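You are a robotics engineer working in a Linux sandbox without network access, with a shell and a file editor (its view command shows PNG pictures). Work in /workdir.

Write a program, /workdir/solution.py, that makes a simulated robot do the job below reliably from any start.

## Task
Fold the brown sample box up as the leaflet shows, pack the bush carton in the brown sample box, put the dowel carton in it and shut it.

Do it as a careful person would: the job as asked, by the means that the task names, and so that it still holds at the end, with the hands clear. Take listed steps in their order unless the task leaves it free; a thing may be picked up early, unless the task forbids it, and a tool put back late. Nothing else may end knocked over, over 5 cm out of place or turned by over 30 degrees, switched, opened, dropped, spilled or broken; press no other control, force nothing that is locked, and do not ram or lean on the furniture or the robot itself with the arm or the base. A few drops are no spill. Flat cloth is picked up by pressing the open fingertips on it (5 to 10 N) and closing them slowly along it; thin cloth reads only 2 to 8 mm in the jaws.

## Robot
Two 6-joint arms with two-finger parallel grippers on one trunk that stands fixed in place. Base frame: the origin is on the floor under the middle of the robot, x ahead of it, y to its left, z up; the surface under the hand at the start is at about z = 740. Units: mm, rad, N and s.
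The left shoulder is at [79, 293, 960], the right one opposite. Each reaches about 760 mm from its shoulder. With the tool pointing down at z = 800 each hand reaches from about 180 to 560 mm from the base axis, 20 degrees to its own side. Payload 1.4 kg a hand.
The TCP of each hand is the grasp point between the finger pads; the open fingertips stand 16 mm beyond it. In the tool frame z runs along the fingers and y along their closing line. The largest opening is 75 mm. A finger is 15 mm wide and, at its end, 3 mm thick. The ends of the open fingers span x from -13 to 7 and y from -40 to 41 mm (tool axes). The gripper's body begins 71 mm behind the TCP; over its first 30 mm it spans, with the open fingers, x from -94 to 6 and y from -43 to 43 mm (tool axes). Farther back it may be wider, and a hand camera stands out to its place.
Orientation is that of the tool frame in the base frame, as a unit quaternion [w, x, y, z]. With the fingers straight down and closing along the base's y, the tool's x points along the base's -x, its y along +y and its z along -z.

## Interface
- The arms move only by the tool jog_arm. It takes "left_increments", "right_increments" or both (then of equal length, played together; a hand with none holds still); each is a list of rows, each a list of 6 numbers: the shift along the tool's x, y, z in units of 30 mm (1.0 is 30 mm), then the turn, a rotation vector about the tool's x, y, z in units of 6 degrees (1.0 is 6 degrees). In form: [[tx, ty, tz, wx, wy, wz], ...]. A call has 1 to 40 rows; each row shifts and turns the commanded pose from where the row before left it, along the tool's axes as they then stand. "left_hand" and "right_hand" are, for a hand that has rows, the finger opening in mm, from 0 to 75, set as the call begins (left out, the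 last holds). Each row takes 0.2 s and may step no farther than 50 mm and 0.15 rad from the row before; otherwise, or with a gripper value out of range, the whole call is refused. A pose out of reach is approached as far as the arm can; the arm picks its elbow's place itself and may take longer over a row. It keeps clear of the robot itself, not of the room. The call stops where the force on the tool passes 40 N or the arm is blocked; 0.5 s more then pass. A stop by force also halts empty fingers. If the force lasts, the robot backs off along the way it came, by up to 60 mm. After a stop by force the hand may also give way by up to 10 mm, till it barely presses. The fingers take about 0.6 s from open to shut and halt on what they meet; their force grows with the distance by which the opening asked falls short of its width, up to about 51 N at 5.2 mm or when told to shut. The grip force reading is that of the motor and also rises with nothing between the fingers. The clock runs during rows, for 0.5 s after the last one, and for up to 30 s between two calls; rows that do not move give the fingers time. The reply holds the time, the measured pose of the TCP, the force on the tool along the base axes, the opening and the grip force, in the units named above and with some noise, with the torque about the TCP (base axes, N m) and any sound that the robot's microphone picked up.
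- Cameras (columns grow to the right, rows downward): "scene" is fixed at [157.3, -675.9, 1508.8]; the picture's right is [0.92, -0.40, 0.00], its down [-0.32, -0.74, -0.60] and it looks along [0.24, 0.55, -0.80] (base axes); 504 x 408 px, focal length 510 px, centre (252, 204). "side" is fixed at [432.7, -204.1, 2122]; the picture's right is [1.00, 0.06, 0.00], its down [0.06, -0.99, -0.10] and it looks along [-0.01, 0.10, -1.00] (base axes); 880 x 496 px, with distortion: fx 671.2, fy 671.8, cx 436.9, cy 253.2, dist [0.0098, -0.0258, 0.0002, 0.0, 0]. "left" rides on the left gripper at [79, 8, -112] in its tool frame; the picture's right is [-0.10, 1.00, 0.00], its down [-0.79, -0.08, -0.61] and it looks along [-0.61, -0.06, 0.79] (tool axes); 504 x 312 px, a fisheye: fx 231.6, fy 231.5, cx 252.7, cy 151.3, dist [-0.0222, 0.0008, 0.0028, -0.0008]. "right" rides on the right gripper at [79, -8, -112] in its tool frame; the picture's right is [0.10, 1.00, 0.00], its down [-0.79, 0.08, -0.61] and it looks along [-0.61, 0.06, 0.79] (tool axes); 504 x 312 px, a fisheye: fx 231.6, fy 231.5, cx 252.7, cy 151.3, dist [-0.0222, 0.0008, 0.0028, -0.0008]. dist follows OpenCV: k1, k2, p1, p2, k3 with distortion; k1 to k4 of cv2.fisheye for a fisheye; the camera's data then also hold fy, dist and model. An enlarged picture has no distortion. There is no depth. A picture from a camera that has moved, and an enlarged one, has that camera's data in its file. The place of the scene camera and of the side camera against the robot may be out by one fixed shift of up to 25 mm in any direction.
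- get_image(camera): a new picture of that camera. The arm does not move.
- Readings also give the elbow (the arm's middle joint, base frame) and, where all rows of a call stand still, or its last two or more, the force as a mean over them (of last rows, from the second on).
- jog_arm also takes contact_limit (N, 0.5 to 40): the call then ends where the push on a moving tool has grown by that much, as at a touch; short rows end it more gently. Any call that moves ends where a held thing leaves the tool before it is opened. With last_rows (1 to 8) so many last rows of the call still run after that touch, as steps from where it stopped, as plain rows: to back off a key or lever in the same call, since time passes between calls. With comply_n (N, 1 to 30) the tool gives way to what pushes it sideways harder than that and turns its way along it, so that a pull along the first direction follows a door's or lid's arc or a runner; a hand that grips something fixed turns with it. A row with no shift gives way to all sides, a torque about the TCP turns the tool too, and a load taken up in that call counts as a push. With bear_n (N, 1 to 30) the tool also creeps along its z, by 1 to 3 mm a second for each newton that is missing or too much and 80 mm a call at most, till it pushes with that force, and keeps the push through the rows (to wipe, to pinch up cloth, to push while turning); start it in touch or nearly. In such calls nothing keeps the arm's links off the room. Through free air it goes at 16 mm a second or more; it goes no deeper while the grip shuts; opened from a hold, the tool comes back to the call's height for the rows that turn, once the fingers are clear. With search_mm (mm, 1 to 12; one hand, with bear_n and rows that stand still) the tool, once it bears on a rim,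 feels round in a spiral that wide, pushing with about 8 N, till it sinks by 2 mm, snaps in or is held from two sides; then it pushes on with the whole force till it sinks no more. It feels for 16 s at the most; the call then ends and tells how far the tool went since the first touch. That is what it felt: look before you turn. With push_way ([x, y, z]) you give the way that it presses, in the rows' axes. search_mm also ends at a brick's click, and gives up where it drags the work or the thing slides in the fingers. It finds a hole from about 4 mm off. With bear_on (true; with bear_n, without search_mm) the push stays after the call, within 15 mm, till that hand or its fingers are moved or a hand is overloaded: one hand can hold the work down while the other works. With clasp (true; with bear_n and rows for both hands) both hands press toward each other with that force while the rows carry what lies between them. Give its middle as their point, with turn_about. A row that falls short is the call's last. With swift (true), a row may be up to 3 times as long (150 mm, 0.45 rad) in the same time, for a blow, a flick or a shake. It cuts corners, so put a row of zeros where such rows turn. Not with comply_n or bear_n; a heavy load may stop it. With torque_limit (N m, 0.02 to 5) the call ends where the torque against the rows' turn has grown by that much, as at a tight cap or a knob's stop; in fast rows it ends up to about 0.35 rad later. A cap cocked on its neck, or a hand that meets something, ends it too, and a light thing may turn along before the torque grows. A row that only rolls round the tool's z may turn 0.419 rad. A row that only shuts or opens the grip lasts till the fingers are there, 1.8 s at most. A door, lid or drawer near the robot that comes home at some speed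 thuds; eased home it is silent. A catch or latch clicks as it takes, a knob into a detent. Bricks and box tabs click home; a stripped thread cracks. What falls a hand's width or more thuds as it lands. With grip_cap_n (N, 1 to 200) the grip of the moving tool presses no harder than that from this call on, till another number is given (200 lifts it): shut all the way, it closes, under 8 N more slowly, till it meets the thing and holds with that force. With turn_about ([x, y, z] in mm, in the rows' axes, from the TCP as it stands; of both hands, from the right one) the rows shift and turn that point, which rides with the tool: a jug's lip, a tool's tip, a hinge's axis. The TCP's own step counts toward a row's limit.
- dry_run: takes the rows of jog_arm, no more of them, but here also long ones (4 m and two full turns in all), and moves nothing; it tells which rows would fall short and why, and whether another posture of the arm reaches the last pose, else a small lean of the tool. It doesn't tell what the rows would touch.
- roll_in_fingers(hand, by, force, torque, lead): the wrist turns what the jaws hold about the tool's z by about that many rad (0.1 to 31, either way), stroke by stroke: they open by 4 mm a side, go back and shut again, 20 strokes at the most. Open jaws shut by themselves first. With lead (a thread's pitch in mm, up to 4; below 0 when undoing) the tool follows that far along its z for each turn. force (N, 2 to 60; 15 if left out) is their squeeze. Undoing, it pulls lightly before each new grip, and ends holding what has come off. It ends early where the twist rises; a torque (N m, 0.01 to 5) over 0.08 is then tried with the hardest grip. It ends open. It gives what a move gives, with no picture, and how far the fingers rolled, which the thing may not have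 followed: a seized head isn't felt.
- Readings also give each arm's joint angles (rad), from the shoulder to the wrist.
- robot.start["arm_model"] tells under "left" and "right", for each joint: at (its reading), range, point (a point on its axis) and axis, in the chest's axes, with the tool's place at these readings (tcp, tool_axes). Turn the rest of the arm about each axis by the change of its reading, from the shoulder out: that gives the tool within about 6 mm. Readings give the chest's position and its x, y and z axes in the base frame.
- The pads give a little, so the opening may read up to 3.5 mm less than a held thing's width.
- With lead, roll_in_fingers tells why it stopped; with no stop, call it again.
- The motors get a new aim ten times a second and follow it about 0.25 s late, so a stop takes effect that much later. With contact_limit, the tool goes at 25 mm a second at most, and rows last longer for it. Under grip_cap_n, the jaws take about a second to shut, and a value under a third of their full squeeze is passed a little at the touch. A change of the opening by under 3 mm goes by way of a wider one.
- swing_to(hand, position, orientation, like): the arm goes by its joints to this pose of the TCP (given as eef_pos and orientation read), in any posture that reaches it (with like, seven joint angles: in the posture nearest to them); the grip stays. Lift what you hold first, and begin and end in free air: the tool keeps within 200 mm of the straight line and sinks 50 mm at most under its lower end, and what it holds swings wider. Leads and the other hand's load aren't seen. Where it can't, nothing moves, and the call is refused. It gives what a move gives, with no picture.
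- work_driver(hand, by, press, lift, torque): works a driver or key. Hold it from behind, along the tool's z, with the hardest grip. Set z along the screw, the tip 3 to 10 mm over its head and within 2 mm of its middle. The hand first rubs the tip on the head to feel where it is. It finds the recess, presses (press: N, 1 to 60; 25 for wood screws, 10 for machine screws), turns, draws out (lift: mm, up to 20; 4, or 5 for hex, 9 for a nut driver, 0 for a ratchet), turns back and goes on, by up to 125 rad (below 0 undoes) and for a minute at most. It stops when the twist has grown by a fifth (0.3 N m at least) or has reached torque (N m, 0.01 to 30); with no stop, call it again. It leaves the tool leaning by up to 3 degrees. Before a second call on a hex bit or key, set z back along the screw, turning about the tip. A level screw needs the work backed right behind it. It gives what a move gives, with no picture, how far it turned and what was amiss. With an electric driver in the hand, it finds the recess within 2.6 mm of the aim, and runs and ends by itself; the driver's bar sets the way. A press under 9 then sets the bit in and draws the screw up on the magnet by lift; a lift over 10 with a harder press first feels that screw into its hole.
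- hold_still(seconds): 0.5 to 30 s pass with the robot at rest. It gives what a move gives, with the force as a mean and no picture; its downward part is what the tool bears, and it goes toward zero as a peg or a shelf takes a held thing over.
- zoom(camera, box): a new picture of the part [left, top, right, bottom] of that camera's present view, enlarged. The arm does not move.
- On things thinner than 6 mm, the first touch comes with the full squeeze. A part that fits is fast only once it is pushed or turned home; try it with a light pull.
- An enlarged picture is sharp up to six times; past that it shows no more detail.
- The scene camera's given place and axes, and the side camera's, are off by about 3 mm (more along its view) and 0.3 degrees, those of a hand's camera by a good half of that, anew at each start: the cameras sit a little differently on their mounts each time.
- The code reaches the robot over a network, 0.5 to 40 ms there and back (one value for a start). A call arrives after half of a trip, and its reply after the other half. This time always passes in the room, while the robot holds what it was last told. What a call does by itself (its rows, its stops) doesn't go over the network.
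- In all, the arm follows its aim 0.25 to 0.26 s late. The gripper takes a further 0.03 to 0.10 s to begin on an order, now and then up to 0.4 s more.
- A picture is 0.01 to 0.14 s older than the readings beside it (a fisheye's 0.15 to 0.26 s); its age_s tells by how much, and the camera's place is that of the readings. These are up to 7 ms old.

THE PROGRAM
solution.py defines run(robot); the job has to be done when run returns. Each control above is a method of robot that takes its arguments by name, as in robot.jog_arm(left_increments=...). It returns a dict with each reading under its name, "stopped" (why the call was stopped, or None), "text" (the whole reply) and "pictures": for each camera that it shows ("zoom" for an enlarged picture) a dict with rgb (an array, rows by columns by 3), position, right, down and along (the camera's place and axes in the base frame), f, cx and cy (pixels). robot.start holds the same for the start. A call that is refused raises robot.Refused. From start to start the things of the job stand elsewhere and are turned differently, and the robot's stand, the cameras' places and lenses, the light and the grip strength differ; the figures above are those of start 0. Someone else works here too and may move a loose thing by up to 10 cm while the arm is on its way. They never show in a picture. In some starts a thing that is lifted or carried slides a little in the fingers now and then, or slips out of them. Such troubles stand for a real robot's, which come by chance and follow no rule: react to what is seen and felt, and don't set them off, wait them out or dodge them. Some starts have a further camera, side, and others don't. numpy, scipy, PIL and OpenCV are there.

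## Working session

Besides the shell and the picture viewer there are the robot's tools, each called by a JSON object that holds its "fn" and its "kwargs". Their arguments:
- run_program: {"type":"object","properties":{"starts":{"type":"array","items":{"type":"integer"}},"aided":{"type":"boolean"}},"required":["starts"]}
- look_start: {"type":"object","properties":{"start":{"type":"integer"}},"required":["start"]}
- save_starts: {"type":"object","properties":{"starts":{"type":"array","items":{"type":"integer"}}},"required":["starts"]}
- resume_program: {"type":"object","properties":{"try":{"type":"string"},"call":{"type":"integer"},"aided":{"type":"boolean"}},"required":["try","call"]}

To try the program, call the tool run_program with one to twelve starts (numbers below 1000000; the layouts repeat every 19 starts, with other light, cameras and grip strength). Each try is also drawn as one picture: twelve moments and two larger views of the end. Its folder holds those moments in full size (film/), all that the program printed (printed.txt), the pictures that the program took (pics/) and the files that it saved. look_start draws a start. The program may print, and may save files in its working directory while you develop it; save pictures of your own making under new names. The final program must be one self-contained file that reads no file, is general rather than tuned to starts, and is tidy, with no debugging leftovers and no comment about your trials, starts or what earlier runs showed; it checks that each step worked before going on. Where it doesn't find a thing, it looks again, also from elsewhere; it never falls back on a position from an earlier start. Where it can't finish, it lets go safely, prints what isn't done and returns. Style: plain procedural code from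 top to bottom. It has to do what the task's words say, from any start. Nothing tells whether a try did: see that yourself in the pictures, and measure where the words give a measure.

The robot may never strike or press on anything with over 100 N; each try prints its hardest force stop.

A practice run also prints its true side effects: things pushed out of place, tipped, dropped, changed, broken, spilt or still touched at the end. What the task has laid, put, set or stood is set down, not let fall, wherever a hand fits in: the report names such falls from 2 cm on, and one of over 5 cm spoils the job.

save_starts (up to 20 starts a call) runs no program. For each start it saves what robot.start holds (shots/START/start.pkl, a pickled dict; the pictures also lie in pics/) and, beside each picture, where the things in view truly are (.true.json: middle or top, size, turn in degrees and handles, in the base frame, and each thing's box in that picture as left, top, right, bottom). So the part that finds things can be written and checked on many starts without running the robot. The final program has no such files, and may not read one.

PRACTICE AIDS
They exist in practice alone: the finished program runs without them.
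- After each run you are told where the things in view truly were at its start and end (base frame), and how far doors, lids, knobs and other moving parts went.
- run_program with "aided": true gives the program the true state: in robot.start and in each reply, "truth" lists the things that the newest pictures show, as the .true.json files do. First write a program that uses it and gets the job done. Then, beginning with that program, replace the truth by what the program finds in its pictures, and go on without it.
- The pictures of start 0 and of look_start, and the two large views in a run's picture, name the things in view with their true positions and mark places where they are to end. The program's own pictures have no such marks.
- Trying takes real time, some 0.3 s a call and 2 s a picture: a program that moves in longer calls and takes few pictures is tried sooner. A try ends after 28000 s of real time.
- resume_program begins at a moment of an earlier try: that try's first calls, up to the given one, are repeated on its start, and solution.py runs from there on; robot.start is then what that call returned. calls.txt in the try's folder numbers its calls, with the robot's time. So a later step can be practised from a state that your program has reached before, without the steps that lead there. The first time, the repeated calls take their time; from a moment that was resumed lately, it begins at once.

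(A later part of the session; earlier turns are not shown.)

```bash
cd /workdir; cat dev/parts/c_setup.py dev/parts/z_run.py
```

```text
# ---------------------------------------------------------------- getting ready

# Views of the whole table, the left hand's mirrored for the right: x, y, z, turn, pitch, roll.
SURVEY = ((290, 200, 990, 0, 0, 0), (290, 200, 990, 0, -30, 0), (350, 170, 900, 45, -10, 20))
SURVEY_MORE = ((330, 330, 990, 0, -15, -10), (300, 150, 980, -30, 15, 0), (380, 200, 960, 25, -20, 0))
# Views of the blank at its first station, for both hands alike: x, z, turn, pitch, roll.
CLOSE_VIEWS = ((300, 880, 0, -5, 0), (310, 830, 50, -15, 0), (350, 815, 45, 10, -22), (370, 810, 0, -35, 0),
               (350, 815, -50, 10, 22), (310, 830, -45, -15, -10))
# Places of the box (x, y, yaw) that keep the work within reach and clear of the robot and the leaflet.
FAR_SIDE_STATION = (335, -35, 180)
NEAR_SIDE_STATION = (392, -25, 175)
FRONT_STATION = (362, -25, 177)
NEAR_WING_STATION = (392, -25, 178)
LID_STATION = (375, -20, 177)
PARKING_Y = 250


def rest(*hands):
    """Out of the other hand's way."""
    travel({hand: pose(facing(180), (280, 330 if hand == 'left' else -380, 930)) for hand in hands})


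def retreat():
    """Let go of whatever is held and draw both hands back from the work."""
    for hand in HANDS:
        restart(hand)
        T = S.goal[hand][0]
        back = T @ pose(p=(0, 0, -50))
        try:
            if T[2, 3] < TABLE + 150:
                move({hand: T}, {hand: max(reading(hand, 'width'), 60)}, FULL_GRIP, still=2)
                move({hand: [back, raised(back, 60)]})
        except RuntimeError as trouble:
            print(f'could not draw back: {trouble}')


def attempt(action, *arguments):
    """Do something; if the robot stops or cannot reach, draw back and return False."""
    try:
        return action(*arguments) is not False
    except RuntimeError as trouble:
        print(f'{action.__name__}: {trouble}')
        retreat()
        return False


def survey(x, y, z, turn, pitch, roll):
    travel({hand: pose(facing(180 - s * turn, pitch, s * roll), (x, s * y, z)) for hand, s in zip(HANDS, (1, -1))},
           {hand: 75 for hand in HANDS}, still=1)
    return [snap(hand) for hand in HANDS]


def sightings(views, place):
    found = [(view, *sighting(view, search(view, place, {}, 70, (0, -6, 6)))) for view in views]
    return [(view, camera, weights) for view, camera, weights, count in found
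            if count > 70 and agreement(view, inv(camera), {}) > 0.8]


def find_blank():
    """Find the flat blank, choose the hands' parts, and calibrate the arms on it for a first time."""
    for view_pose in SURVEY + SURVEY_MORE:
        found = []
        for view in survey(*view_pose):
            for yaw in (0, 180):
                place = search(view, np.array([400, 0, yaw]), {}, 450, range(-90, 90, 5))
                found.append((sighting(view, place)[2], *place))
        count, x, y, yaw = max(found)
        if count > 150:
            break
    else:
        return False
    if np.cos(np.radians(yaw)) > 0:
        load_arms(-1)
        y, yaw = -y, 180 - yaw
    place = np.array([x, y, yaw % 360])
    views = [view for view_pose in SURVEY for view in survey(*view_pose)]
    S.sets = [(place, sightings(views, place))]
    S.place = calibrate(S.sets)
    S.cartons = {name: seen_from_afar(views, name) for name in CARTONS}
    return True


def seen_from_afar(views, name):
    for misfit in (0.015, 0.05):
        for view in views:
            place = find_carton(view, name, np.array([450, 100 * S.side]), 420, misfit)
            if place is not None:
                return place
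    return None


def seek_carton(name):
    """Look for a carton all over the table."""
    for view_pose in SURVEY + SURVEY_MORE:
        S.cartons[name] = seen_from_afar(survey(*view_pose), name)
        if S.cartons[name] is not None:
            return
    raise RuntimeError(f'the {name} carton is not to be seen')


def over_carton(place, way, height):
    azimuth, pitch = way
    return on_table(*place) @ at(facing(azimuth, pitch), (0, 0, height))


def way_to_carry(hand, places, pitches):
    """How to hold a carton so that the hand reaches all of these places, and the margin."""
    return choose(hand, lambda *way: [over_carton(place, way, z) for place in places for z in (3, 75)],
                  [(azimuth, pitch) for pitch in pitches for azimuth in (0, 180)], 3, alone=True)


def way_to_press(hand, points, force):
    """The lean and twist with which the fingertips can press on all of these points, and the margin."""
    return choose(hand, lambda *way: [w for p in points for w in (push(leaning(hand, p, *way), (0, 0, -force)),
                                                                 raised(leaning(hand, p, *way), 60))],
                  [(lean, twist) for lean in (15, 0, 30, -15, 40, 50, 60) for twist in (0, 75, -75)], alone=True)


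def see_carton(hand, name, hover):
    """Look at the carton from this pose; if it is not there, look all over. True if it lay where expected."""
    travel({hand: hover}, {hand: 75}, still=1)
    expected = S.cartons[name]
    place = find_carton(snap(hand), name, expected, 170, 0.015)
    if place is None:
        seek_carton(name)
        return False
    place[2] += 180 * round((expected[2] - place[2]) / 180)
    S.cartons[name] = place
    return np.linalg.norm((place - expected)[:2]) < 25 and abs((place - expected)[2]) < 20


def slide(goals, ways, force, steps):
    """Press closed fingertips on things and slide them; goals(t) gives each hand's point for t from 0 to 1."""
    def tips(t):
        return {hand: leaning(hand, point, *ways[hand]) for hand, point in goals(t).items()}
    down = np.array([0, 0, -force])
    travel({hand: raised(T, 55) for hand, T in tips(0).items()}, {hand: 0 for hand in ways})
    move({hand: [raised(T, 6), push(T, down)] for hand, T in tips(0).items()}, step=12)
    landing = {hand: apply(where(hand), TIP) - point for hand, point in goals(0).items()}
    for times in (np.arange(1, steps + 1) / steps, (1, 1), (1, 1)):
        left = {hand: (point + landing[hand] - apply(where(hand), TIP)) * (1, 1, 0) for hand, point in goals(1).items()}
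        if max(map(np.linalg.norm, left.values())) < 4:
            break
        move({hand: [push(tips(t)[hand], down + 0.4 * force * d / max(np.linalg.norm(d), 6)) for t in times]
              for hand, d in left.items()}, step=50)
    move({hand: [push(T, down / 3), raised(T, 15), raised(T, 70)] for hand, T in tips(1).items()})


def draw_nearer(hand, name):
    """Slide a carton toward the hand's shoulder with the fingertips."""
    shoulder = S.arm[hand].points[0][:2]

    def goals(t):
        p = S.cartons[name][:2]
        return {hand: np.r_[p + t * (shoulder - p) * max(0.05, 1 - 420 / np.linalg.norm(shoulder - p)), TABLE + 16]}
    way, spare = way_to_press(hand, [goals(t)[hand] for t in (0, 1)], 5)
    if spare < -5:
        raise RuntimeError(f'the {name} carton is out of reach')
    if see_carton(hand, name, raised(leaning(hand, goals(0)[hand], *way), 60)):
        slide(goals, {hand: way}, 5, int(np.linalg.norm(goals(1)[hand] - goals(0)[hand]) / 14) + 2)
        S.cartons[name] = np.r_[goals(1)[hand][:2], S.cartons[name][2]]


def holding(hand, name):
    return abs(reading(hand, 'width') - CARTONS[name][1] + 1) < 4


def pick(hand, name, way):
    """Take the carton up from where it lies. False if it had moved or is not in the fingers."""
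    if not see_carton(hand, name, over_carton(S.cartons[name], way, 75)):
        return False
    place, width = S.cartons[name], CARTONS[name][1]
    move({hand: [over_carton(place, way, 30), push(over_carton(place, way, 2), (0, 0, -2))]}, step=18)
    floor = min(apply(where(hand), TIP)[2] - TABLE, 6)
    move({hand: over_carton(place, way, floor + 3)}, {hand: width - 9}, step=2, still=3)
    if holding(hand, name):
        move({hand: over_carton(place, way, 30)}, step=12)
    if holding(hand, name):
        return True
    move({hand: over_carton(place, way, 75)}, {hand: 75})
    return False


def set_down(hand, name, place, way, floor=0):
    """Lower the held carton until it bears on what is under it, and let go."""
    low = over_carton(place, way, floor + 4)
    move({hand: [raised(low, 10), push(low, (0, 0, -2))]}, step=12)
    move({hand: raised(low, 1)}, {hand: CARTONS[name][1] + 18}, still=1)
    move({hand: raised(low, 85)})
    S.cartons[name] = np.array(place, float)


def parked(place):
    """Clear of the blank at all of its stations, and in the left hand's easy reach."""
    half = 43 * abs(np.sin(np.radians(place[2]))) + 24 * abs(np.cos(np.radians(place[2])))
    return place[1] - half > max(PARKING_Y, blank_top()) - 32 and place[0] > 280 and span('left', (*place[:2], 0)) < 450


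def blank_top():
    """A carton at this y or beyond is clear of the blank as it now lies."""
    corners = np.concatenate([outline for *_, outline in PANELS.values()])
    return apply(on_table(*S.place), np.c_[corners, np.zeros(len(corners))])[:, 1].max() + 55


def move_carton(name):
    """One step toward the parking place. A carton on the right is first put where the left hand gets at it."""
    place, other = S.cartons[name], S.cartons['dowel' if name == 'bush' else 'bush']
    hand = 'left' if place[1] > -60 else 'right'
    slots = [(x, max(PARKING_Y, blank_top()), 0) for x in range(310, 490, 10)] if hand == 'left' else [(285, -15, 90)]
    slot = max(slots, key=lambda slot: min(np.linalg.norm(slot[:2] - other[:2]), 110))
    options = [(way_to_carry(hand, (place, goal), (0, -12, 12)), goal) for goal in (slot, np.add(slot, (0, 0, 180)))]
    (way, spare), slot = max(options, key=lambda option: (min(option[0][1], 3), -abs(option[0][0][1])))
    if spare < 0:
        draw_nearer(hand, name)
    elif pick(hand, name, way):
        travel({hand: over_carton(slot, way, 45)})
        if holding(hand, name):
            set_down(hand, name, slot, way)
        else:
            seek_carton(name)
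    if hand == 'right':
        rest(hand)


def park_cartons():
    """Bring both cartons out of the blank's way, to where the left hand can pack them later."""
    for _ in range(14):
        for name in CARTONS:
            if S.cartons[name] is None and not attempt(seek_carton, name):
                return False
        waiting = [name for name, place in S.cartons.items() if not parked(place)]
        if not waiting:
            return True
        attempt(move_carton, min(waiting, key=lambda name: S.cartons[name][0]))
    return False


def drag(station):
    """Slide the blank to a station with both hands; where the left cannot get at it, the right brings it nearer."""
    start, goal = on_table(*S.place), on_table(*station)

    def best(hand, spots, end):
        options = [(*way_to_press(hand, [apply(box, spot) for box in (start, end)], 8), spot) for spot in spots]
        return max(options, key=lambda option: (min(option[1], 3), -max(abs(option[0][0]), 30)))
    flat = not any(S.angles.values())
    plans = {'left': best('left', [(0, -115, 2), (0, -165, 2), (-55, -115, 2)] if flat else [(0, 0, 2)], goal),
             'right': best('right', [(0, 180, 2), (-55, 180, 2), (0, 240, 2)], goal)}
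    for hand, (way, spare, _) in plans.items():
        if flat and (spare < 0 or way[0] > 40):
            goal = on_table(station[0] + 20, station[1] - (80 if hand == 'left' else -10), S.place[2])
            plans = {OTHER[hand]: best(OTHER[hand], [(0, 50, 2), (0, 0, 2), (0, 100, 2)], goal)}
            rest(hand)
            break

    def goals(t):
        box = on_table(*S.place + t * (place_of(goal) - S.place))
        return {hand: apply(box, spot) for hand, (_, _, spot) in plans.items()}
    longest = max(np.linalg.norm(goals(1)[hand] - goals(0)[hand]) for hand in plans)
    slide(goals, {hand: plan[0] for hand, plan in plans.items()}, 8, int(longest / 13) + 2)
    S.place = place_of(goal)


def overlook(*unsure):
    """Find the box from high above, with one hand or the other."""
    for hand, y, pitch in (('right', -70, -5), ('left', 120, -5), ('right', -200, -20), ('left', 30, -20)):
        rest(OTHER[hand])
        p = (np.clip(S.place[0] - 50, 270, 380), y, 950)
        travel({hand: pose(facing(homeward(hand, p), pitch), p)}, {hand: 75}, still=1)
        if look(hand, *unsure):
            return
    raise RuntimeError('the box is not to be seen')


def near_station(station, shift=12, turn=3):
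    return np.linalg.norm((S.place - station)[:2]) < shift and abs(S.place[2] - station[2]) < turn


def bring_to(station, shift=12, turn=3):
    for _ in range(5):
        if near_station(station, shift, turn):
            return True
        attempt(drag, station)
        attempt(overlook)
    return near_station(station, shift, turn)


def lay_out_blank():
    """Slide the blank in front of the robot, and calibrate the arms on it from close by."""
    if not (attempt(overlook) and bring_to(FAR_SIDE_STATION, 25, 6)):
        return False
    views = []
    for x, z, turn, pitch, roll in CLOSE_VIEWS:
        places = {'left': (x, 100, z), 'right': (x, -215, z)}
        travel({hand: pose(facing(homeward(hand, p) + turn, pitch, roll), p) for hand, p in places.items()},
               {hand: 75 for hand in HANDS}, still=1)
        views += [snap(hand) for hand in HANDS]
    found = sightings(views, S.place)
    if min(sum(view.hand == hand for view, *_ in found) for hand in HANDS) < 3:
        return False
    S.place = calibrate(S.sets + [(S.place, found)])
    return bring_to(FAR_SIDE_STATION)
# ---------------------------------------------------------------- the job

def begin(robot):
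    S.robot, S.reply, S.start = robot, robot.start, {key: robot.start[key] for key in ('arm_model', 'chest position')}
    S.grey, S.angles = {}, dict.fromkeys(PANELS, 0)
    load_arms(1)
```

```bash
cd /workdir; cat dev/ops.py
```

```text
from lib import *
PARK={'left':tool((280,330,930)),'right':tool((280,-380,930))}
UP=np.array([0,0,1.])
def crease(B,n,along=0,ang={}):
    par,pt,ax,_=PANELS[n]
    R=np.array([[-ax[1],ax[0],0],[-ax[0],-ax[1],0],[0,0,1.]]).T
    return B@panel_frames(ang)[par]@pose(R,(*pt,0))@pose(p=(0,along,0))
def home_az(h,p): return np.degrees(np.arctan2(*(S.arm[h]['point'][0]-p)[1::-1]))
def lean(h,p,tilt,daz=0):
    a=home_az(h,p)
    return at(facing(a,-tilt)@rot([0,0,-np.radians(daz)]),p)
def raised(T,d): return pose(p=(0,0,d))@T
def tip(h): return apply(where(h),(0,0,16))
def rolled(r,s): return rot([0,-np.radians(r),0])@facing(90*s)
def drag(B,G,pts,N=8):
    def T(h,B): 
        p=apply(B,(*pts[h],2));return lean(h,p,20)
    move(**{h:raised(T(h,B),50) for h in pts},grip={h:0 for h in pts})
    move(**{h:[raised(T(h,B),5),push((0,0,-N),T(h,B))] for h in pts},step=12)
    off={h:tip(h)-apply(B,(*pts[h],2)) for h in pts}
    for k in range(3):
        P={}
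        for h in pts:
            d=(apply(G,(*pts[h],2))+off[h]-tip(h))*[1,1,0];L=np.linalg.norm(d)
            P[h]=(d/max(L,6)*.4*N-N*UP,L)
        print('err',[P[h][1].round(1) for h in pts])
        if max(P[h][1] for h in pts)<4: break
        n=int(max(P[h][1] for h in pts)/12)+2
        move(**{h:[push(P[h][0],T(h,between(B,G,j/n))) for j in range(1,n+1)] for h in pts},step=50);B=G
        rep('drag')
    move(**{h:[push((0,0,-3),T(h,G)),raised(T(h,G),15),raised(T(h,G),60)] for h in pts});rep('up')
def calibrate(h,B):
    obs=[]
    c=B[:3,3]+[0,60 if h=='left' else -60,0]
    for dx,dy,z,daz,pitch,roll in ((0,0,130,0,-10,0),(-40,60,90,60,-15,0),(-40,-60,90,-60,-15,0),(0,60,60,-70,10,20),(0,-60,60,70,10,-20),(-60,0,150,0,10,0),(20,0,60,0,-35,0),(0,80,80,0,-10,25),(0,-30,80,0,-10,-25)):
        p=c+[dx,dy,z]
        T=pose(facing(home_az(h,p)+daz,pitch,roll),p)
        if solve(h,T,S.q[h])[1]>1: print('skip',dx,dy);continue
        move(**{h:T},still=1)
        pic=snap(h);C0=cam_pose(pic)
        C,n,m,cov,_=vis0.fit_cam(pic,C0,B)
        cov=cov*0.5**2+np.diag([.4]*3+[.002]*3)**2
        obs.append((joints(h),inv(read_pose(S.r,h))@C0,C,np.linalg.cholesky(np.linalg.inv(cov)).T))
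    move(**{h:PARK[h]})
    fit_cal(h,obs);S.goal[h]=true_pose(h,S.q[h])
def hold(h,p,N=14,tilt=25,daz=0):
    T=lean(h,p,tilt,daz)
    move(**{h:raised(T,90)},grip={h:0})
    move(**{h:[raised(T,8),push((0,0,-N),T)]},step=20)
def unhold(h,d=90):
    T=S.goal[h];move(**{h:[raised(T,4),raised(T,d)]})
def arc(r,th,out=0):
    t=np.radians(th);return np.array([r*np.cos(t)+out*np.sin(t),0,1.5+r*np.sin(t)-out*np.cos(t)])
FREE={'grip_cap_n':200}
def grip_of(h): return S.r[h+'_gripper_force']
def W(h): return S.r[h+'_width']
def ways(alongs,tops): return [(t,p,a,s) for t in tops for p in (0,15,25,-15,35) for a in alongs for s in (1,-1)]
def tell(h,n,t,C,s):
    T=inv(C)@where(h);i,o=apply(T,(0,-s*W(h)/2,16))[::2],apply(T,(0,s*W(h)/2,16))[::2];y=s*T[:3,1]
    print(S.n,t,'in',i.round(1),'out',o.round(1),'roll %.1f'%np.degrees(np.arctan2(y[2],y[0])),'w',W(h),'G',grip_of(h),'F',round(np.linalg.norm(S.r[h+'_force'])),'th',box()[1][n])
def lift_pass(h,n,alongs,width,dwell=3,variants=None):
    B,ang=box();th0=ang[n]
    def path(top,pitch,along,s):
        C=crease(B,n,along,ang)
        return [jaw(C,s,pitch,top,50,0,0,7),jaw(C,s,pitch,0,63,0,75),jaw(C,s,pitch,0,63,0,0,14),jaw(C,s,pitch,25,50,0,0,11)]
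    top,pitch,along,s=choose(h,path,variants or ways(alongs,(42,)),8)
    C=crease(B,n,along,ang);span=width*np.cos(np.radians(th0))
    def A(*v,**k): return jaw(C,s,pitch,*v,**k)
    def inner(): return apply(inv(C)@where(h),(0,-s*W(h)/2,16))
    def say(t): tell(h,n,t,C,s)
    if th0<24:
        w=span+8;r0=-np.degrees(3/(span-3))
        transit(h,A(0,w,-2,75)[0],w,FREE)
        move(**{h:[A(r0,w,-2,8),A(r0,w,-2,1,13,f=.2)]},step=15);say('both')
        z=inner()[2]+.5;w=span-2
        for k in range(4):
            move(**{h:A(r0,w,span/2+1-w/2,z,13,f=.2)},grip={h:w},still=1);say('grip')
            if grip_of(h)>3 and inner()[0]>.5: break
            w-=3.2
        a=np.clip(inner()[0],0,7)
        move(**{h:A(4,W(h),a,z+1,16)},astep=.06);say('four')
        for r,N,g in ((11,16,99),(22,14,11),(32,12,8),(top,10,6)):
            if grip_of(h)<g: w-=3.2;a+=1
            move(**{h:A(r,w+2,a,z+2,N)},astep=.06,grip={h:w});say('lifted')
    else:
        w=span+14
        transit(h,A(0,w,-5,75)[0],w,FREE)
        move(**{h:[A(0,w,-5,6),A(0,w,-5,2.5,10)]},step=12)
        move(**{h:A(0,w-10,-5,2.5,11)},grip={h:0},opts={'grip_cap_n':5},still=6);say('close')
        w=W(h)
        if w>12: move(**{h:[A(r,w-r/12,-3,2.5,N) for r,N in ((20,10),(top,7))]},astep=.06);say('rolled')
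    wait(dwell)
    move(**{h:A(top,70,0,2.5,4)},grip={h:70},still=1,opts=FREE)
    move(**{h:[A(top,70,0,8),A(top*.7,70,-8,20),A(0,70,-12,80)]});rep('let go')
def over_pass(h,n,alongs,width,overs,dwell=7,carry=None):
    B,ang=box();span=width*np.cos(np.radians(ang[n]))
    def M(C,s,pitch,r,d,N=0,x=0):
        p=arc(d,90+r);return jaw(C,s,pitch,r,0,p[0]+x,p[2],N)
    def path(top,pitch,along,s):
        C=crease(B,n,along,ang);return [M(C,s,pitch,top,17,6),M(C,s,pitch,0,80,0,span/2),M(C,s,pitch,0,15,2),M(C,s,pitch,25,16,3)]
    top,pitch,along,s=choose(h,path,ways(alongs,overs),5)
    C=crease(B,n,along,ang)
    def A(*v,**k): return M(C,s,pitch,*v,**k)
    transit(h,A(0,80,x=span/2+1)[0],span+22,FREE)
    move(**{h:A(0,15,x=span/2+1)},step=15)
    move(**{h:A(0,15,2)},grip={h:0},opts={'grip_cap_n':15},step=5,still=4);tell(h,n,'pinch',C,s)
    move(**{h:[A(min(25,top),16,3),A(top,17,6)]},astep=.08);tell(h,n,'over',C,s)
    wait(dwell)
    move(**{h:A(-3,16,1)},astep=.1)
    if carry is not None:
        C=carry@inv(B)@C
        move(**{h:A(0,17)},step=12,astep=.04,still=1);rep('carried')
    move(**{h:A(-3,16)},grip={h:45},still=2,opts=FREE)
    move(**{h:A(0,85)});rep('let go')
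def crease_it(h,n,alongs,width,target,overs,carry=None):
    for k in range(6):
        a=box()[1][n]
        if a>target: return
        if a<40: lift_pass(h,n,alongs,width)
        else: over_pass(h,n,alongs,width,overs,carry=carry)
        if getattr(S.robot,'mock',0)==1: S.robot.ang[n]=30 if a<24 else 47 if a<40 else 88;S.r=S.robot.read()
def ear(h,n,over=140,dwell=7,depth=24,side=85):
    B,ang=box();sn='side'+n[-1];sx=1 if n[-1]=='+' else -1;sy=1 if n[0]=='b' else -1
    e0=ang[n];s0=ang[sn];rest=.63*(over-10)+2
    def E(v,e,sg=side,up=0):
        flip,pitch=v
        F=B@panel_frames({sn:sg,n:e})[n]
        R=rot([sy*np.radians(max(0,20-e)),0,0])@rot([0,0,sx*sy*np.radians(pitch)])@tool((0,0,0),(-sx,0,0),(0,sy*flip,0))[:3,:3]
        return raised(F@at(R,(sx*(144.8-depth),sy*(73.3+(45 if flip>0 else 42)),1.5)),up)
    v=choose(h,lambda *v:[E(v,e0,s0,depth+40)]+[E(v,e) for e in np.linspace(e0,over,6)],[(-1,0),(1,20),(-1,15),(1,30),(-1,-15),(1,10),(-1,30),(1,40)])
    transit(h,E(v,e0,s0,depth+40),36,FREE)
    move(**{h:E(v,e0,s0)},step=20)
    move(**{h:E(v,e0)},grip={h:4},still=1)
    move(**{h:[E(v,e) for e in np.linspace(e0+10,over,10)]},astep=.12);rep(n)
    wait(dwell)
    move(**{h:[E(v,e) for e in np.linspace(over-10,rest,5)]})
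    move(**{h:E(v,rest)},grip={h:20},opts={'grip_cap_n':200},still=1)
    move(**{h:E(v,rest,side,depth+40)});rep('off')
def jaw(C,s,pitch,r,w,a,z,N=0,f=1):
    tx=5 if pitch>0 else -8 if pitch<0 else 0
    return push((0,0,-N),C@at(rolled(r,s)@rot([0,-np.radians(pitch),0]),(a,0,z),(tx,-s*w/2,16)),(tx,-s*w/2*f,16))
def pick_pass(h,n,alongs,width):
    B,ang=box()
    def path(top,pitch,along,s):
        C=crease(B,n,along,ang)
        return [jaw(C,s,pitch,0,63,0,75),jaw(C,s,pitch,0,63,0,0,14),jaw(C,s,pitch,25,50,0,0,10),jaw(C,s,pitch,top,50,0,0,7)]
    return choose(h,path,[(t,p,a,s) for t in (55,50,45) for p in (0,15,25,-15) for a in alongs for s in (1,-1)],8)
def carton(name):
    t=[e for e in S.r['truth'] if e['name']==name][0]
    return flat_pose(*t['centre'][:2],np.radians(t['yaw']))
def shift_carton(h,A,G,lift=40):
    def T(F,flip,pitch,z): return F@at(facing(90-90*flip,pitch),(0,0,z))
    v=choose(h,lambda *v:[T(F,*v,z) for F in (A,G) for z in (5,lift+30)],[(f,p) for p in (0,15,-15,30,-30) for f in (1,-1)])
    move(**{h:T(A,*v,70)},grip={h:75},opts={'grip_cap_n':200})
    move(**{h:T(A,*v,5)},step=20)
    move(**{h:T(A,*v,5)},grip={h:43},still=3);print('held',S.r[h+'_width'],S.r[h+'_gripper_force'])
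    move(**{h:[T(A,*v,lift),raised(T(G,*v,lift),A[2,3]-G[2,3])]})
    move(**{h:T(G,*v,5)},step=15)
    move(**{h:T(G,*v,5)},grip={h:66},still=1)
    move(**{h:T(G,*v,lift+30)})
def front_roll(h,o,pitch=-22,along=48):
    B,ang=box();C=crease(B,'front',along);s=1
    def P(r,w,a,z,N=0): return jaw(C,s,pitch,r,w,a,z,N)
    def Q(z,N): return push((0,0,-N),P(0,10,-8.5,z)[0],(-90,0,-71))
    def say(t): rep(str(t)+str(apply(inv(C)@where(h),(-8,-s*S.r[h+'_width']/2,16))[::2].round())+f" F{np.linalg.norm(S.r[h+'_force']):.0f} G{S.r[h+'_gripper_force']:.0f}")
    move(**{h:P(-35,0,140,70)},grip={h:0})
    D=B@at(facing(90,-42),(0,45,2))
    move(**{o:raised(D,90)},grip={o:0})
    move(**{o:[raised(D,6),push((0,0,-14),D)]},step=20)
    move(**{h:[P(*p) for p in ((-35,0,135,6),(-35,0,95,6),(-35,0,80,35),(-25,0,50,72),(-20,0,10,88),(-15,0,-25,82),(-8,0,-40,70))]},step=12);say('swept')
    move(**{h:P(-4,72,-44,68)},grip={h:72},step=10);say('open')
    move(**{h:P(0,72,-46,42)},step=8);say('down')
    move(**{h:P(0,50,-46,40)},grip={h:50},step=4);say('gather')
    move(**{h:P(0,50,-45,30,4)},step=8,still=1);say('down')
    for w in (34,30):
        move(**{h:P(0,10,-8.5,14,3)},grip={h:0},step=8,still=4);say('shut')
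        move(**{h:P(0,w,-w+3,12,2)},grip={h:w},step=8,still=2);say(w)
    move(**{h:P(0,10,-8.5,12,2)},grip={h:0},step=8,still=4);say('shut')
    move(**{h:Q(10,0)},grip={h:11},still=1);say('loose')
    for N in (6,12,17):
        move(**{h:Q(9,N)},still=2);say(N)
    wait(4);say('wait')
    move(**{h:Q(12,0)},grip={h:16},still=2);say('loose')
    move(**{h:P(0,60,-45,14)},grip={h:60},still=2);say('open')
    move(**{h:P(-15,60,-45,90)});rep('up')
    unhold(o)
def flatten(h,n,alongs,width,th,dwell=7):
    B,ang=box();a=-width-8
    def path(top,pitch,along,s):
        C=crease(B,n,along,ang);return [jaw(C,s,pitch,8,75,a,80),jaw(C,s,pitch,8,75,a,2,12),jaw(C,s,pitch,top,60,a,2,12)]
    top,pitch,along,s=choose(h,path,ways(alongs,(30,)),8)
    C=crease(B,n,along,ang)
    def A(*v,**k): return jaw(C,s,pitch,*v,**k)
    def O(r,w,x,z,N): return jaw(C,s,pitch,r,-w,x,z,N)
    def say(t): tell(h,n,t,C,s)
    transit(h,A(6,75,a+12,80)[0],75,FREE)
    move(**{h:[A(6,75,a+12,30),A(8,75,a,10),A(8,75,a,2,12)]},step=15);say('anchor')
    move(**{h:A(30,75,a,2,12)},astep=.08);say('roll')
    for w in (65,55,45,35,25):
        move(**{h:A(30,w,a-3,2,12)},grip={h:w});say('close')
    z=3+28*np.tan(np.radians(180-th))
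    move(**{h:O(15,45,-28,max(z,14),0)},grip={h:45},astep=.08);say('open')
    move(**{h:O(-2,45,-28,z-2,8*(z<6))},astep=.08,still=1);say('flat')
    wait(dwell);say('wait')
    move(**{h:[O(0,45,-20,25,0),O(0,45,10,30,0),O(0,45,15,80,0)]});rep('let go')
def stick(B,y,z,pitch,x=0,F=(0,0,0)):
    """fingertips' leading corner at (x,y,z) of the box frame, camera toward the box's front"""
    return push(B[:3,:3]@np.array(F,float),B@at(rot([0,0,np.pi/2])@rolled(-pitch,-1),(x,y,z),(0,3,16)))
def wall_grip(B,pitch,along=0,up=0): return B@at(facing(0,pitch),(along,-73,30+up))
def grab_front(o,along=0):
    B,ang=box()
    pitch,=choose(o,lambda p:[wall_grip(B,p,along,u) for u in (0,70)],[(-10,),(-20,),(-30,)])
    transit(o,wall_grip(B,pitch,along,70),45,FREE)
    move(**{o:wall_grip(B,pitch,along)},step=15)
    move(**{o:wall_grip(B,pitch,along)},grip={o:0},opts={'grip_cap_n':20},still=4);rep('grabbed')
def let_go(o,w=45,d=70):
    T=S.goal[o];move(**{o:T},grip={o:w},opts=FREE,still=1);move(**{o:raised(T,d)})
def sweep_flap(h):
    B,ang=box();Y=274.8
    transit(h,stick(B,Y+60,70,30)[0],0,FREE)
    move(**{h:[stick(B,Y+a,z,p) for a,z,p in ((55,14,35),(25,22,35),(0,34,25),(-2,34,25))]},step=10,still=1);rep('swept')
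    wait(7);rep('wait')
    move(**{h:[stick(B,Y+a,z,p) for a,z,p in ((40,30,35),(60,70,45))]});rep('let go')
def lid_point(back,lid,u,v=0):
    F=panel_frames({'back':back,'lid':lid})['lid']
    return apply(F,(0,131.7+u,v))
def raise_lid(h,o,tilt=12):
    B,ang=box();T=S.goal[o]
    move(**{o:B@turn((1,0,0),(0,-78,0),np.radians(tilt))@inv(B)@T,h:stick(B,335,70,45)},astep=.05);rep('tilted')
    move(**{h:[stick(B,320,20,45),stick(B,250,20,45)]},step=20)
    move(**{o:raised(T,-2)},astep=.05);rep('under')
def push_lid(h,steps,pitch=35,u=115,F=(0,0,0)):
    B,ang=box()
    move(**{h:[stick(B,*lid_point(b,l,u)[1:],pitch,F=F) for b,l in steps]},step=15)

def fork(B,r,w,y,z,F=(0,0,0),which=1,x=0):
    """camera toward the box's +x; leaning r to the front; which=1: the front finger's tip at (y,z)"""
    t=(0,which*w/2,16)
    return push(B[:3,:3]@np.array(F,float),B@at(rot([0,0,-np.pi/2])@rolled(-r,1),(x,y,z),t),t)
def flap_point(lid,flap,d,back=90):
    return apply(panel_frames({'back':back,'lid':lid,'flap':flap})['flap'],(0,274.8+d,0))[1:]
def bend_pass(h,n,variants,width,target,dwell=3):
    B,ang=box();t0=np.radians(ang[n]);span=width*np.cos(t0)+1.5*np.sin(t0);a=-min(26,75-span-8)
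    def path(top,pitch,along,s):
        C=crease(B,n,along,ang)
        return [jaw(C,s,pitch,top,30,a,0,12),jaw(C,s,pitch,0,75,a,75),jaw(C,s,pitch,0,75,a,0,14),jaw(C,s,pitch,25,60,a,0,14)]
    top,pitch,along,s=choose(h,path,variants,8)
    C=crease(B,n,along,ang)
    def A(*v,**k): return jaw(C,s,pitch,*v,**k)
    def inner(): return apply(inv(C)@where(h),(0,-s*W(h)/2,16))
    def say(t): tell(h,n,t,C,s)
    transit(h,A(0,75,a,75)[0],75,FREE)
    move(**{h:[A(0,75,a,8),A(0,75,a,1,14)]},step=15);say('down')
    z=inner()[2]+.5;w=span-a-1
    for k in range(4):
        move(**{h:A(0,w,a,z,14)},grip={h:w},still=1);say('grip')
        if grip_of(h)>3: break
        w-=3.2
    w=W(h)-1;w0=w
    def end(r): return w0-(span-a)+width*np.cos(np.radians(target-r))-(a+3)*np.cos(np.radians(r))
    for r in np.linspace(0,top,7)[1:]:
        w-=3.5
        move(**{h:A(r,w+1,a,z+1,15)},astep=.06,grip={h:w});say('roll')
        if w<end(r)+2: break
    top=r
    while w>end(top)+2.5:
        w=min(w-3.2,max(end(top),w-9))
        move(**{h:A(top,w,a,z+1,15)},grip={h:w});say('close')
    wait(dwell);say('wait')
    move(**{h:A(top,75,a,z+1,4)},grip={h:75},still=1)
    move(**{h:[A(top,75,a,8),A(top*.5,75,a-5,20),A(0,75,a-8,80)]});rep('let go')
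def tuck(h,o):
    def say(t):
        B1,a=box();p=apply(inv(B1)@where(o),(0,W(o)/2,16))[1:];q=apply(inv(B1)@where(h),(0,0,16))[1:]
        rep(f'{t} L{p.round()} F{felt(o).round()} R{q.round()}')
    B,ang=box()
    move(left=[fork(B,50,30,-150,60),fork(B,25,45,-140,170)],right=stick(B,*lid_point(90,55,85)[1:],45));say('away')
    B,ang=box();f0=ang['flap']
    y,z=flap_point(55,f0,25)
    move(left=fork(B,25,45,y-3,z+15),grip={o:45})
    move(left=fork(B,25,45,*flap_point(57,f0+7,25),F=(0,0,-1.5)),step=8);say('on flap')
    move(right=stick(B,70,150,45))
    B,ang=box()
    transit(h,fork(B,-18,0,95,90)[0])
    move(right=fork(B,-18,0,84,14),step=15,still=1)
    move(right=[fork(B,-18,0,81,6),fork(B,-18,0,81,1,F=(0,0,-14))],step=5);say('stop')
    B=B@pose(p=(0,apply(inv(B)@where(h),(0,0,16))[1]-80,0))
    def go(l,f,N):
        p=flap_point(l,f,25);r=np.array([76.5,56.7])-p;r/=np.linalg.norm(r)
        move(left=fork(B,25,45,*p,F=(0,N*r[0]+r[1],N*r[1]-r[0])),step=8);trim(o,.8);say(f'{l},{f} {p.round()}')
    for l,f,N in ((58,f0+8,1),(59,70,3),(60,82,5),(61,94,6.5),(62,105,7.5),(64,105,7.5),(67,105,7.5),(70,105,7.5),(73,105,7.5),(76,103,7)): go(l,f,N)
    look('in');S.var['B']=B
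def lid_up(h,o):
    grab_front(o)
    transit(h,stick(box()[0],335,90,45)[0],0)
    raise_lid(h,o)
    push_lid(h,[(t,0) for t in (25,35,45)],45,u=125)
    push_lid(h,[(t,0) for t in (55,65,75)],45)
    push_lid(h,[(85,0),(90,5)],40)
    push_lid(h,[(90,12)],35);rep('lid12')
    B,ang=box()
    move(left=fork(B,0,30,-78,32),grip={o:30},opts=FREE,still=1)
    move(left=[fork(B,20,30,-78,48),fork(B,50,30,-78,50)],astep=.08);rep('rolled')
    for l,p in ((25,35),(40,30),(55,25)):
        push_lid(h,[(90,l)],p,u=100)
    rep('lid55')
```

```bash
cd /workdir; cat dev/wrap.py dev/mock3.py dev/mock2.py dev/off.py dev/sh.py; cat solution.py
```

```text
"""development wrapper: logs calls, pictures and state; not part of the final program"""
import sys,glob,copy,pickle,time,types,traceback,os
import numpy as np
np.set_printoptions(suppress=True,linewidth=220)
def build():
    src='\n\n'.join(open(f).read().rstrip('\n')+'\n' for f in sorted(glob.glob('/workdir/dev/parts/*.py')))
    return src
def load(src=None,path='<sol>'):
    m=types.ModuleType('sol');exec(compile(src or build(),path,'exec'),m.__dict__);return m
NAMES={'right side':'near side','left side':'far side','right front ear':'near front ear','left front ear':'far front ear','right back ear':'near back ear','left back ear':'far back ear','front wall':'front','wall top':'top','inner wall':'inner','back wall':'back','lid':'lid','right lid wing':'near wing','left lid wing':'far wing','lid flap':'flap'}
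def truth(t,side=1):
    """(place, angles, cartons, tilt) in the virtual world"""
    if not t: return None,{},{},0
    d={e['name']:e for e in t};ang={};P=[];Q=[]
    for k,n in NAMES.items():
        e=d.get('brown sample box '+k)
        if e is None: continue
        if side<0: n=n.replace('near','@').replace('far','near').replace('@','far')
        ang[n]=e['now']
        p={'near side':(91.5,0),'far side':(-91.5,0),'front':(0,-76.5),'back':(0,76.5)}.get(n)
        if p: P.append(p);Q.append(np.array(e['pivot'][:2])*(1,side))
    b=d.get('brown sample box');place=None
    if b: P.append((0,0));Q.append(np.array(b['centre'][:2])*(1,side))
    if len(P)>1:
        P=np.array(P)@[1,1j];Q=np.array(Q)@[1,1j]
        y=np.angle(((Q-Q.mean())*np.conj(P-P.mean())).sum());c=Q.mean()-P.mean()*np.exp(1j*y)
        place=np.array([c.real,c.imag,np.degrees(y)%360])
    cart={n:np.array([e['centre'][0],side*e['centre'][1],side*e['yaw'],e['centre'][2],e.get('tilt',0)]) for n in ('bush','dowel') for e in [d.get(n+' carton')] if e}
    return place,ang,cart,(b or {}).get('tilt',0)
class Proxy:
    def __init__(s,robot,sol,n=0):
        s.r=robot;s.sol=sol;s.n=n;s.start=robot.start;s.Refused=robot.Refused;s.hist={};s.log=[];s.pics=[];s.marks={};s.truth=robot.start.get('truth');s.t=robot.start.get('time_s',0);s.tag=''
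    def state(s): return {k:(v if k in('start','arm') else copy.deepcopy(v)) for k,v in vars(s.sol.S).items() if k not in('robot','reply')}
    def __getattr__(s,name):
        def call(**a):
            S=s.sol.S;s.hist[s.n]=s.state()
            r=getattr(s.r,name)(**a);s.n+=1;s.t=r.get('time_s',s.t);s.truth=r.get('truth',s.truth)
            st=[f.name for f in traceback.extract_stack()[:-1] if f.filename.endswith('sol.py')]
            e=dict(n=s.n,name=name,args={k:(v if not k.endswith('ments') else len(v)) for k,v in a.items()},r={k:v for k,v in r.items() if k!='pictures'},stack=st,tag=s.tag)
            s.log.append(e)
            for k,p in r.get('pictures',{}).items(): s.pics.append(dict(n=s.n,cam=a.get('camera'),pic=p,stack=st))
            extra=[l for l in r['text'].split('\n') if l and not l.startswith(('left_','right_','time_s','chest','left joints','right joints','stops so far','truth'))]
            if extra and name!='get_image' and name!='zoom': print(f'  [{s.n}] {st[-4:-2]}',' | '.join(extra)[:170])
            return r
        return call
    def save(s):
        s.hist[s.n]=s.state()
        pickle.dump(dict(hist=s.hist,log=s.log,pics=s.pics,marks=s.marks),open('dev.pkl','wb'))
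def folder(run): return glob.glob(f'/workdir/runs/{run:03d}_*')[0]
def data(run): return pickle.load(open(folder(run)+'/dev.pkl','rb'))
def setup(robot):
    src=build();path=os.path.abspath('sol.py');open(path,'w').write(src);sol=load(src,path)
    return sol,Proxy(robot,sol)
def instrument(m,P):
    """print what the program believes beside the truth"""
    S=m.S;look=m.look;choose=m.choose
    def short(n): return ''.join(w[0] for w in n.split()[:-1])+n.split()[-1][:4]
    def tr(): return truth(P.truth,S.side)
    def lk(h,*u):
        t=time.time();ok=look(h,*u);p,a,c,tilt=tr()
        d='' if p is None else ' d'+str(((S.place-p+180)%360-180).round(1))
        print(f'{P.n} t{P.t:.0f} look {h[0]}',ok if not ok else '',S.place.round().astype(int),d,' '.join(f"{short(n)} {S.angles[n]:.0f}/{a.get(n,float('nan')):.0f}" for n in m.PANELS if n in u or (n in a and abs(a[n]-S.angles[n])>4)),f'tilt{tilt}'*(tilt>1))
        return ok
    m.look=lk
    sc=m.see_carton
    def see(h,name,hover):
        ok=sc(h,name,hover);c=tr()[2].get(name);p=S.cartons[name]
        print(f'{P.n} t{P.t:.0f} carton',name,h[0],ok,p.round().astype(int),'' if c is None else ((p-c[:3]+90)%180-90).round(1));return ok
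    m.see_carton=see
    def ch(h,path,options,*a,**k):
        r=choose(h,path,options,*a,**k);who=traceback.extract_stack()[-2].name
        if not who.startswith('way_to') and (r[1]<5 or P.verbose): print('  choose',who,h[0],r[0],round(r[1]))
        return r
    m.choose=ch;P.verbose=False
def job(robot,steps,resume=None,extra=None):
    """steps: names of step functions (or (name,args)); resume: (run, step name or call number)"""
    m,P=setup(robot);S=m.S;t0=time.time();instrument(m,P);m.P=P
    try:
        if resume:
            d=data(resume[0],robot) ;n=d['marks'].get(resume[1],resume[1]);vars(S).update(copy.deepcopy(d['hist'][n] if n not in d.get('at',{}) else d['at'][n]))
            S.robot=P;S.reply=robot.start;P.n=n;P.hist={k:v for k,v in d['hist'].items() if k<=n};P.marks={k:v for k,v in d['marks'].items() if v<=n}
        else: m.begin(P)
        if extra: extra(m,P)
        for name in steps:
            P.marks[name]=P.n
            ok=name(m,P) if callable(name) else m.attempt(getattr(m,name))
            if callable(name): del P.marks[name]
            p,a,c,_=truth(P.truth,S.side)
            print(f"== {getattr(name,'__name__',name)} {ok} call {P.n} t{P.t:.0f}",'' if p is None else p.round().astype(int))
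            if ok is False: break
        print('wall',round(time.time()-t0))
    finally: P.save()
def data(run,robot=None):
    fs=glob.glob(f'/workdir/runs/{run:03d}_*') if isinstance(run,int) else glob.glob(f'/workdir/runs/{run}')
    if len(fs)>1: fs=[f for f in fs if f.split('_')[-1]==os.getcwd().split('_')[-1]]
    return pickle.load(open(fs[0]+'/dev.pkl','rb'))
"""kinematic mock with faked vision: python3 mock3.py START step,step [place] [angles]"""
import sys,os,json,glob,numpy as np,traceback
sys.path.insert(0,'/workdir/dev')
import wrap,mock2
i=int(sys.argv[1]);steps=sys.argv[2].split(',');os.chdir('/tmp')
R=mock2.Mock(i);m,P=wrap.setup(R);S=m.S;wrap.instrument(m,P);P.verbose=True;m.begin(P)
p=np.load('/workdir/dev/true_poses.npy')[i];side=-1 if abs(p[2])<1 else 1;m.load_arms(side)
S.place=np.array([p[0],side*p[1],(np.degrees(p[2]) if side>0 else 180-np.degrees(p[2]))%360]);S.sets=[];S.cartons={}
for f in glob.glob(f'/workdir/shots/{i}/pics/*.true.json'):
    d=json.load(open(f))
    S.cartons.update({k:v[:3] for k,v in wrap.truth(d if isinstance(d,list) else d['things'],side)[2].items()})
if len(sys.argv)>3: S.place=np.array(eval(sys.argv[3]),float);S.cartons={'bush':np.array([310,250,0.]),'dowel':np.array([420,250,0.])}
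if len(sys.argv)>4: S.angles.update(eval(sys.argv[4]))
m.look=lambda h,*u:True
m.find_carton=lambda v,name,*a:S.cartons[name].copy()
m.holding=lambda *a:True
m.sightings=lambda V,p:[(v,0,0) for v in V]
m.calibrate=lambda s:S.place
play=m.play
def pl(ways,o):
    rows=m.plan_rows(ways);w=(999,)
    for k,row in rows:
        q={h:row[h][2] if h in row else S.joints[h] for h in m.HANDS};(a,ra),(b,rb)=(m.spheres(h,q[h]) for h in m.HANDS)
        w=min(w,((np.linalg.norm(a[:,None]-b,axis=2)-ra[:,None]-rb).min()-25,'other'))
        for h in row:
            c,r=m.spheres(h,m.inverse(h,row[h][1],q[h])[0]);c0,_=m.spheres(h,q[h])
            w=min(w,(np.min((c[:,0]-r)[abs(c[:,2]-830)<40+r],initial=999)-185,'body',h),((c0[:,2]-r).min()-742,'table',h),(200*min(*(q[h]-S.arm[h].low),*(S.arm[h].high-q[h]))-5,'joint',h))
    if w[0]<0: print('  TIGHT',P.n+1,round(w[0]),w[1:],[f.name for f in traceback.extract_stack() if f.filename.endswith('sol.py')][-4:-1])
    return play(ways,o)
m.play=pl
for n in os.environ.get('TRACE','').split(','):
    if n:
        def mk(f):
            def g(*a,**k):
                print('  ',f.__name__,[x.round() if isinstance(x,np.ndarray) and x.size<5 else x for x in a if not callable(x) and np.size(x)<5]);return f(*a,**k)
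            g.__name__=f.__name__;return g
        setattr(m,n,mk(getattr(m,n)))
m.rest(*m.HANDS)
for s in steps: print(i,s,m.attempt(getattr(m,s)),'t',round(R.t),'calls',P.n,S.place.round())
import sys,os,runpy,numpy as np
sys.path.insert(0,'/workdir/dev')
import wrap,sheet
from scipy.spatial.transform import Rotation as Rot
H=('left','right')
class Mock:
    Refused=KeyError;mock=1
    def __init__(s,i=0):
        s.k=wrap.load();s.st=st=sheet.load(i);k=s.k;k.S.reply=st;k.S.start=st;k.load_arms(1)
        s.T=dict(k.S.command);s.q=dict(k.S.joints);s.w={h:75 for h in H};s.t=0;s.start={**st,**s.read()};s.start['pictures']=st['pictures']
    def read(s):
        r={'stopped':None,'text':'time_s','pictures':{},'time_s':round(s.t,1)}
        for h in H:
            x,y,z,w=Rot.from_matrix(s.T[h][:3,:3]).as_quat();s.q[h]=s.k.inverse(h,s.T[h],s.q[h])[0]
            r.update({h+'_eef_pos':s.T[h][:3,3],h+'_orientation':[w,x,y,z],h+'_width':s.w[h],h+'_gripper_force':0,h+'_joint angles':np.insert(s.q[h],2,0),h+'_force':[0,0,0]})
        return r
    def jog_arm(s,**k):
        n=0
        for h in H:
            rows=k.get(h+'_increments',[]);assert len(rows)<=40;n=max(n,len(rows))
            for v in rows:
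                v=np.array(v)
                if np.linalg.norm(v[:3])*30>50 or np.linalg.norm(v[3:])*np.radians(6)>.15: print('  ROW TOO LONG',v.round(2))
                s.T[h]=s.T[h]@s.k.pose(s.k.rot(np.radians(v[3:]*6)),v[:3]*30);s.q[h]=s.k.inverse(h,s.T[h],s.q[h])[0]
            s.w[h]=k.get(h+'_hand',s.w[h])
        s.t+=.5+.2*n
        return s.read()
    def hold_still(s,seconds): s.t+=seconds;return s.read()
    def get_image(s,camera): return {**s.read(),'pictures':{camera:s.st['pictures'][camera]}}
if __name__=='__main__':
    os.chdir('/tmp');runpy.run_path('/workdir/solution.py')['run'](Mock(int(sys.argv[1]) if len(sys.argv)>1 else 0));print('mock done')
"""offline: rebuild views from a logged run"""
import wrap,pickle,glob,numpy as np,copy,time,cv2
from viz import grid,label,bgr
m=wrap.load();S=m.S
def D(run): return pickle.load(open(glob.glob(f'/workdir/runs/{run}')[0]+'/dev.pkl','rb'))
class R:
    def __init__(s,e): s.e=e
    def get_image(s,camera): return {'pictures':{camera:s.e['pic']}}
def rec(d,n): return [l for l in d['log'] if l['n']<=n and 'left_eef_pos' in l['r']][-1]
def state(d,n):
    vars(S).update(copy.deepcopy(d['hist'][n]));S.reply=rec(d,n)['r']
def view(d,e,fresh=True):
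    if fresh: state(d,e['n']-1)
    S.reply=rec(d,e['n'])['r'];S.robot=R(e)
    return m.snap(m.real(e['cam']))
def overlay(v,M,ang,sc=1,tag=''):
    im=bgr(v.lens,sc,170/max(np.percentile(v.lens['rgb'],90),60));F=m.panel_frames(ang)
    for n,(p,_) in m.RIMS.items():
        u=(m.pixels(v,m.apply(M@F[n],p+(0,0,1.5)))+.5)*sc-.5
        cv2.polylines(im,[np.round(np.clip(u,-3e3,3e3)*16).astype('i4')],True,(0,255,0),1,cv2.LINE_AA,4)
    return label(im,tag)
import sys,glob,pickle,cv2,numpy as np
from viz import grid,label,bgr
def D(run): return pickle.load(open(glob.glob(f'/workdir/runs/{run}')[0]+'/dev.pkl','rb'))
def img(e,sc=1): return label(bgr(e['pic'],sc,170/max(np.percentile(e['pic']['rgb'],90),60)),f"{e['n']} {e['cam']} {e['stack'][-3:-1]}")
if __name__=='__main__':
    L=[]
    for r in sys.argv[1].split(','): L+=eval('D(r)["pics"]['+(sys.argv[4] if len(sys.argv)>4 else ':')+']')
    grid([img(e,float(sys.argv[3])) for e in L],int(sys.argv[2]))
import sys; sys.path.insert(0,'/workdir/dev')
import wrap
def run(robot): wrap.job(robot,['find_blank','park_cartons','lay_out_blank'])
```

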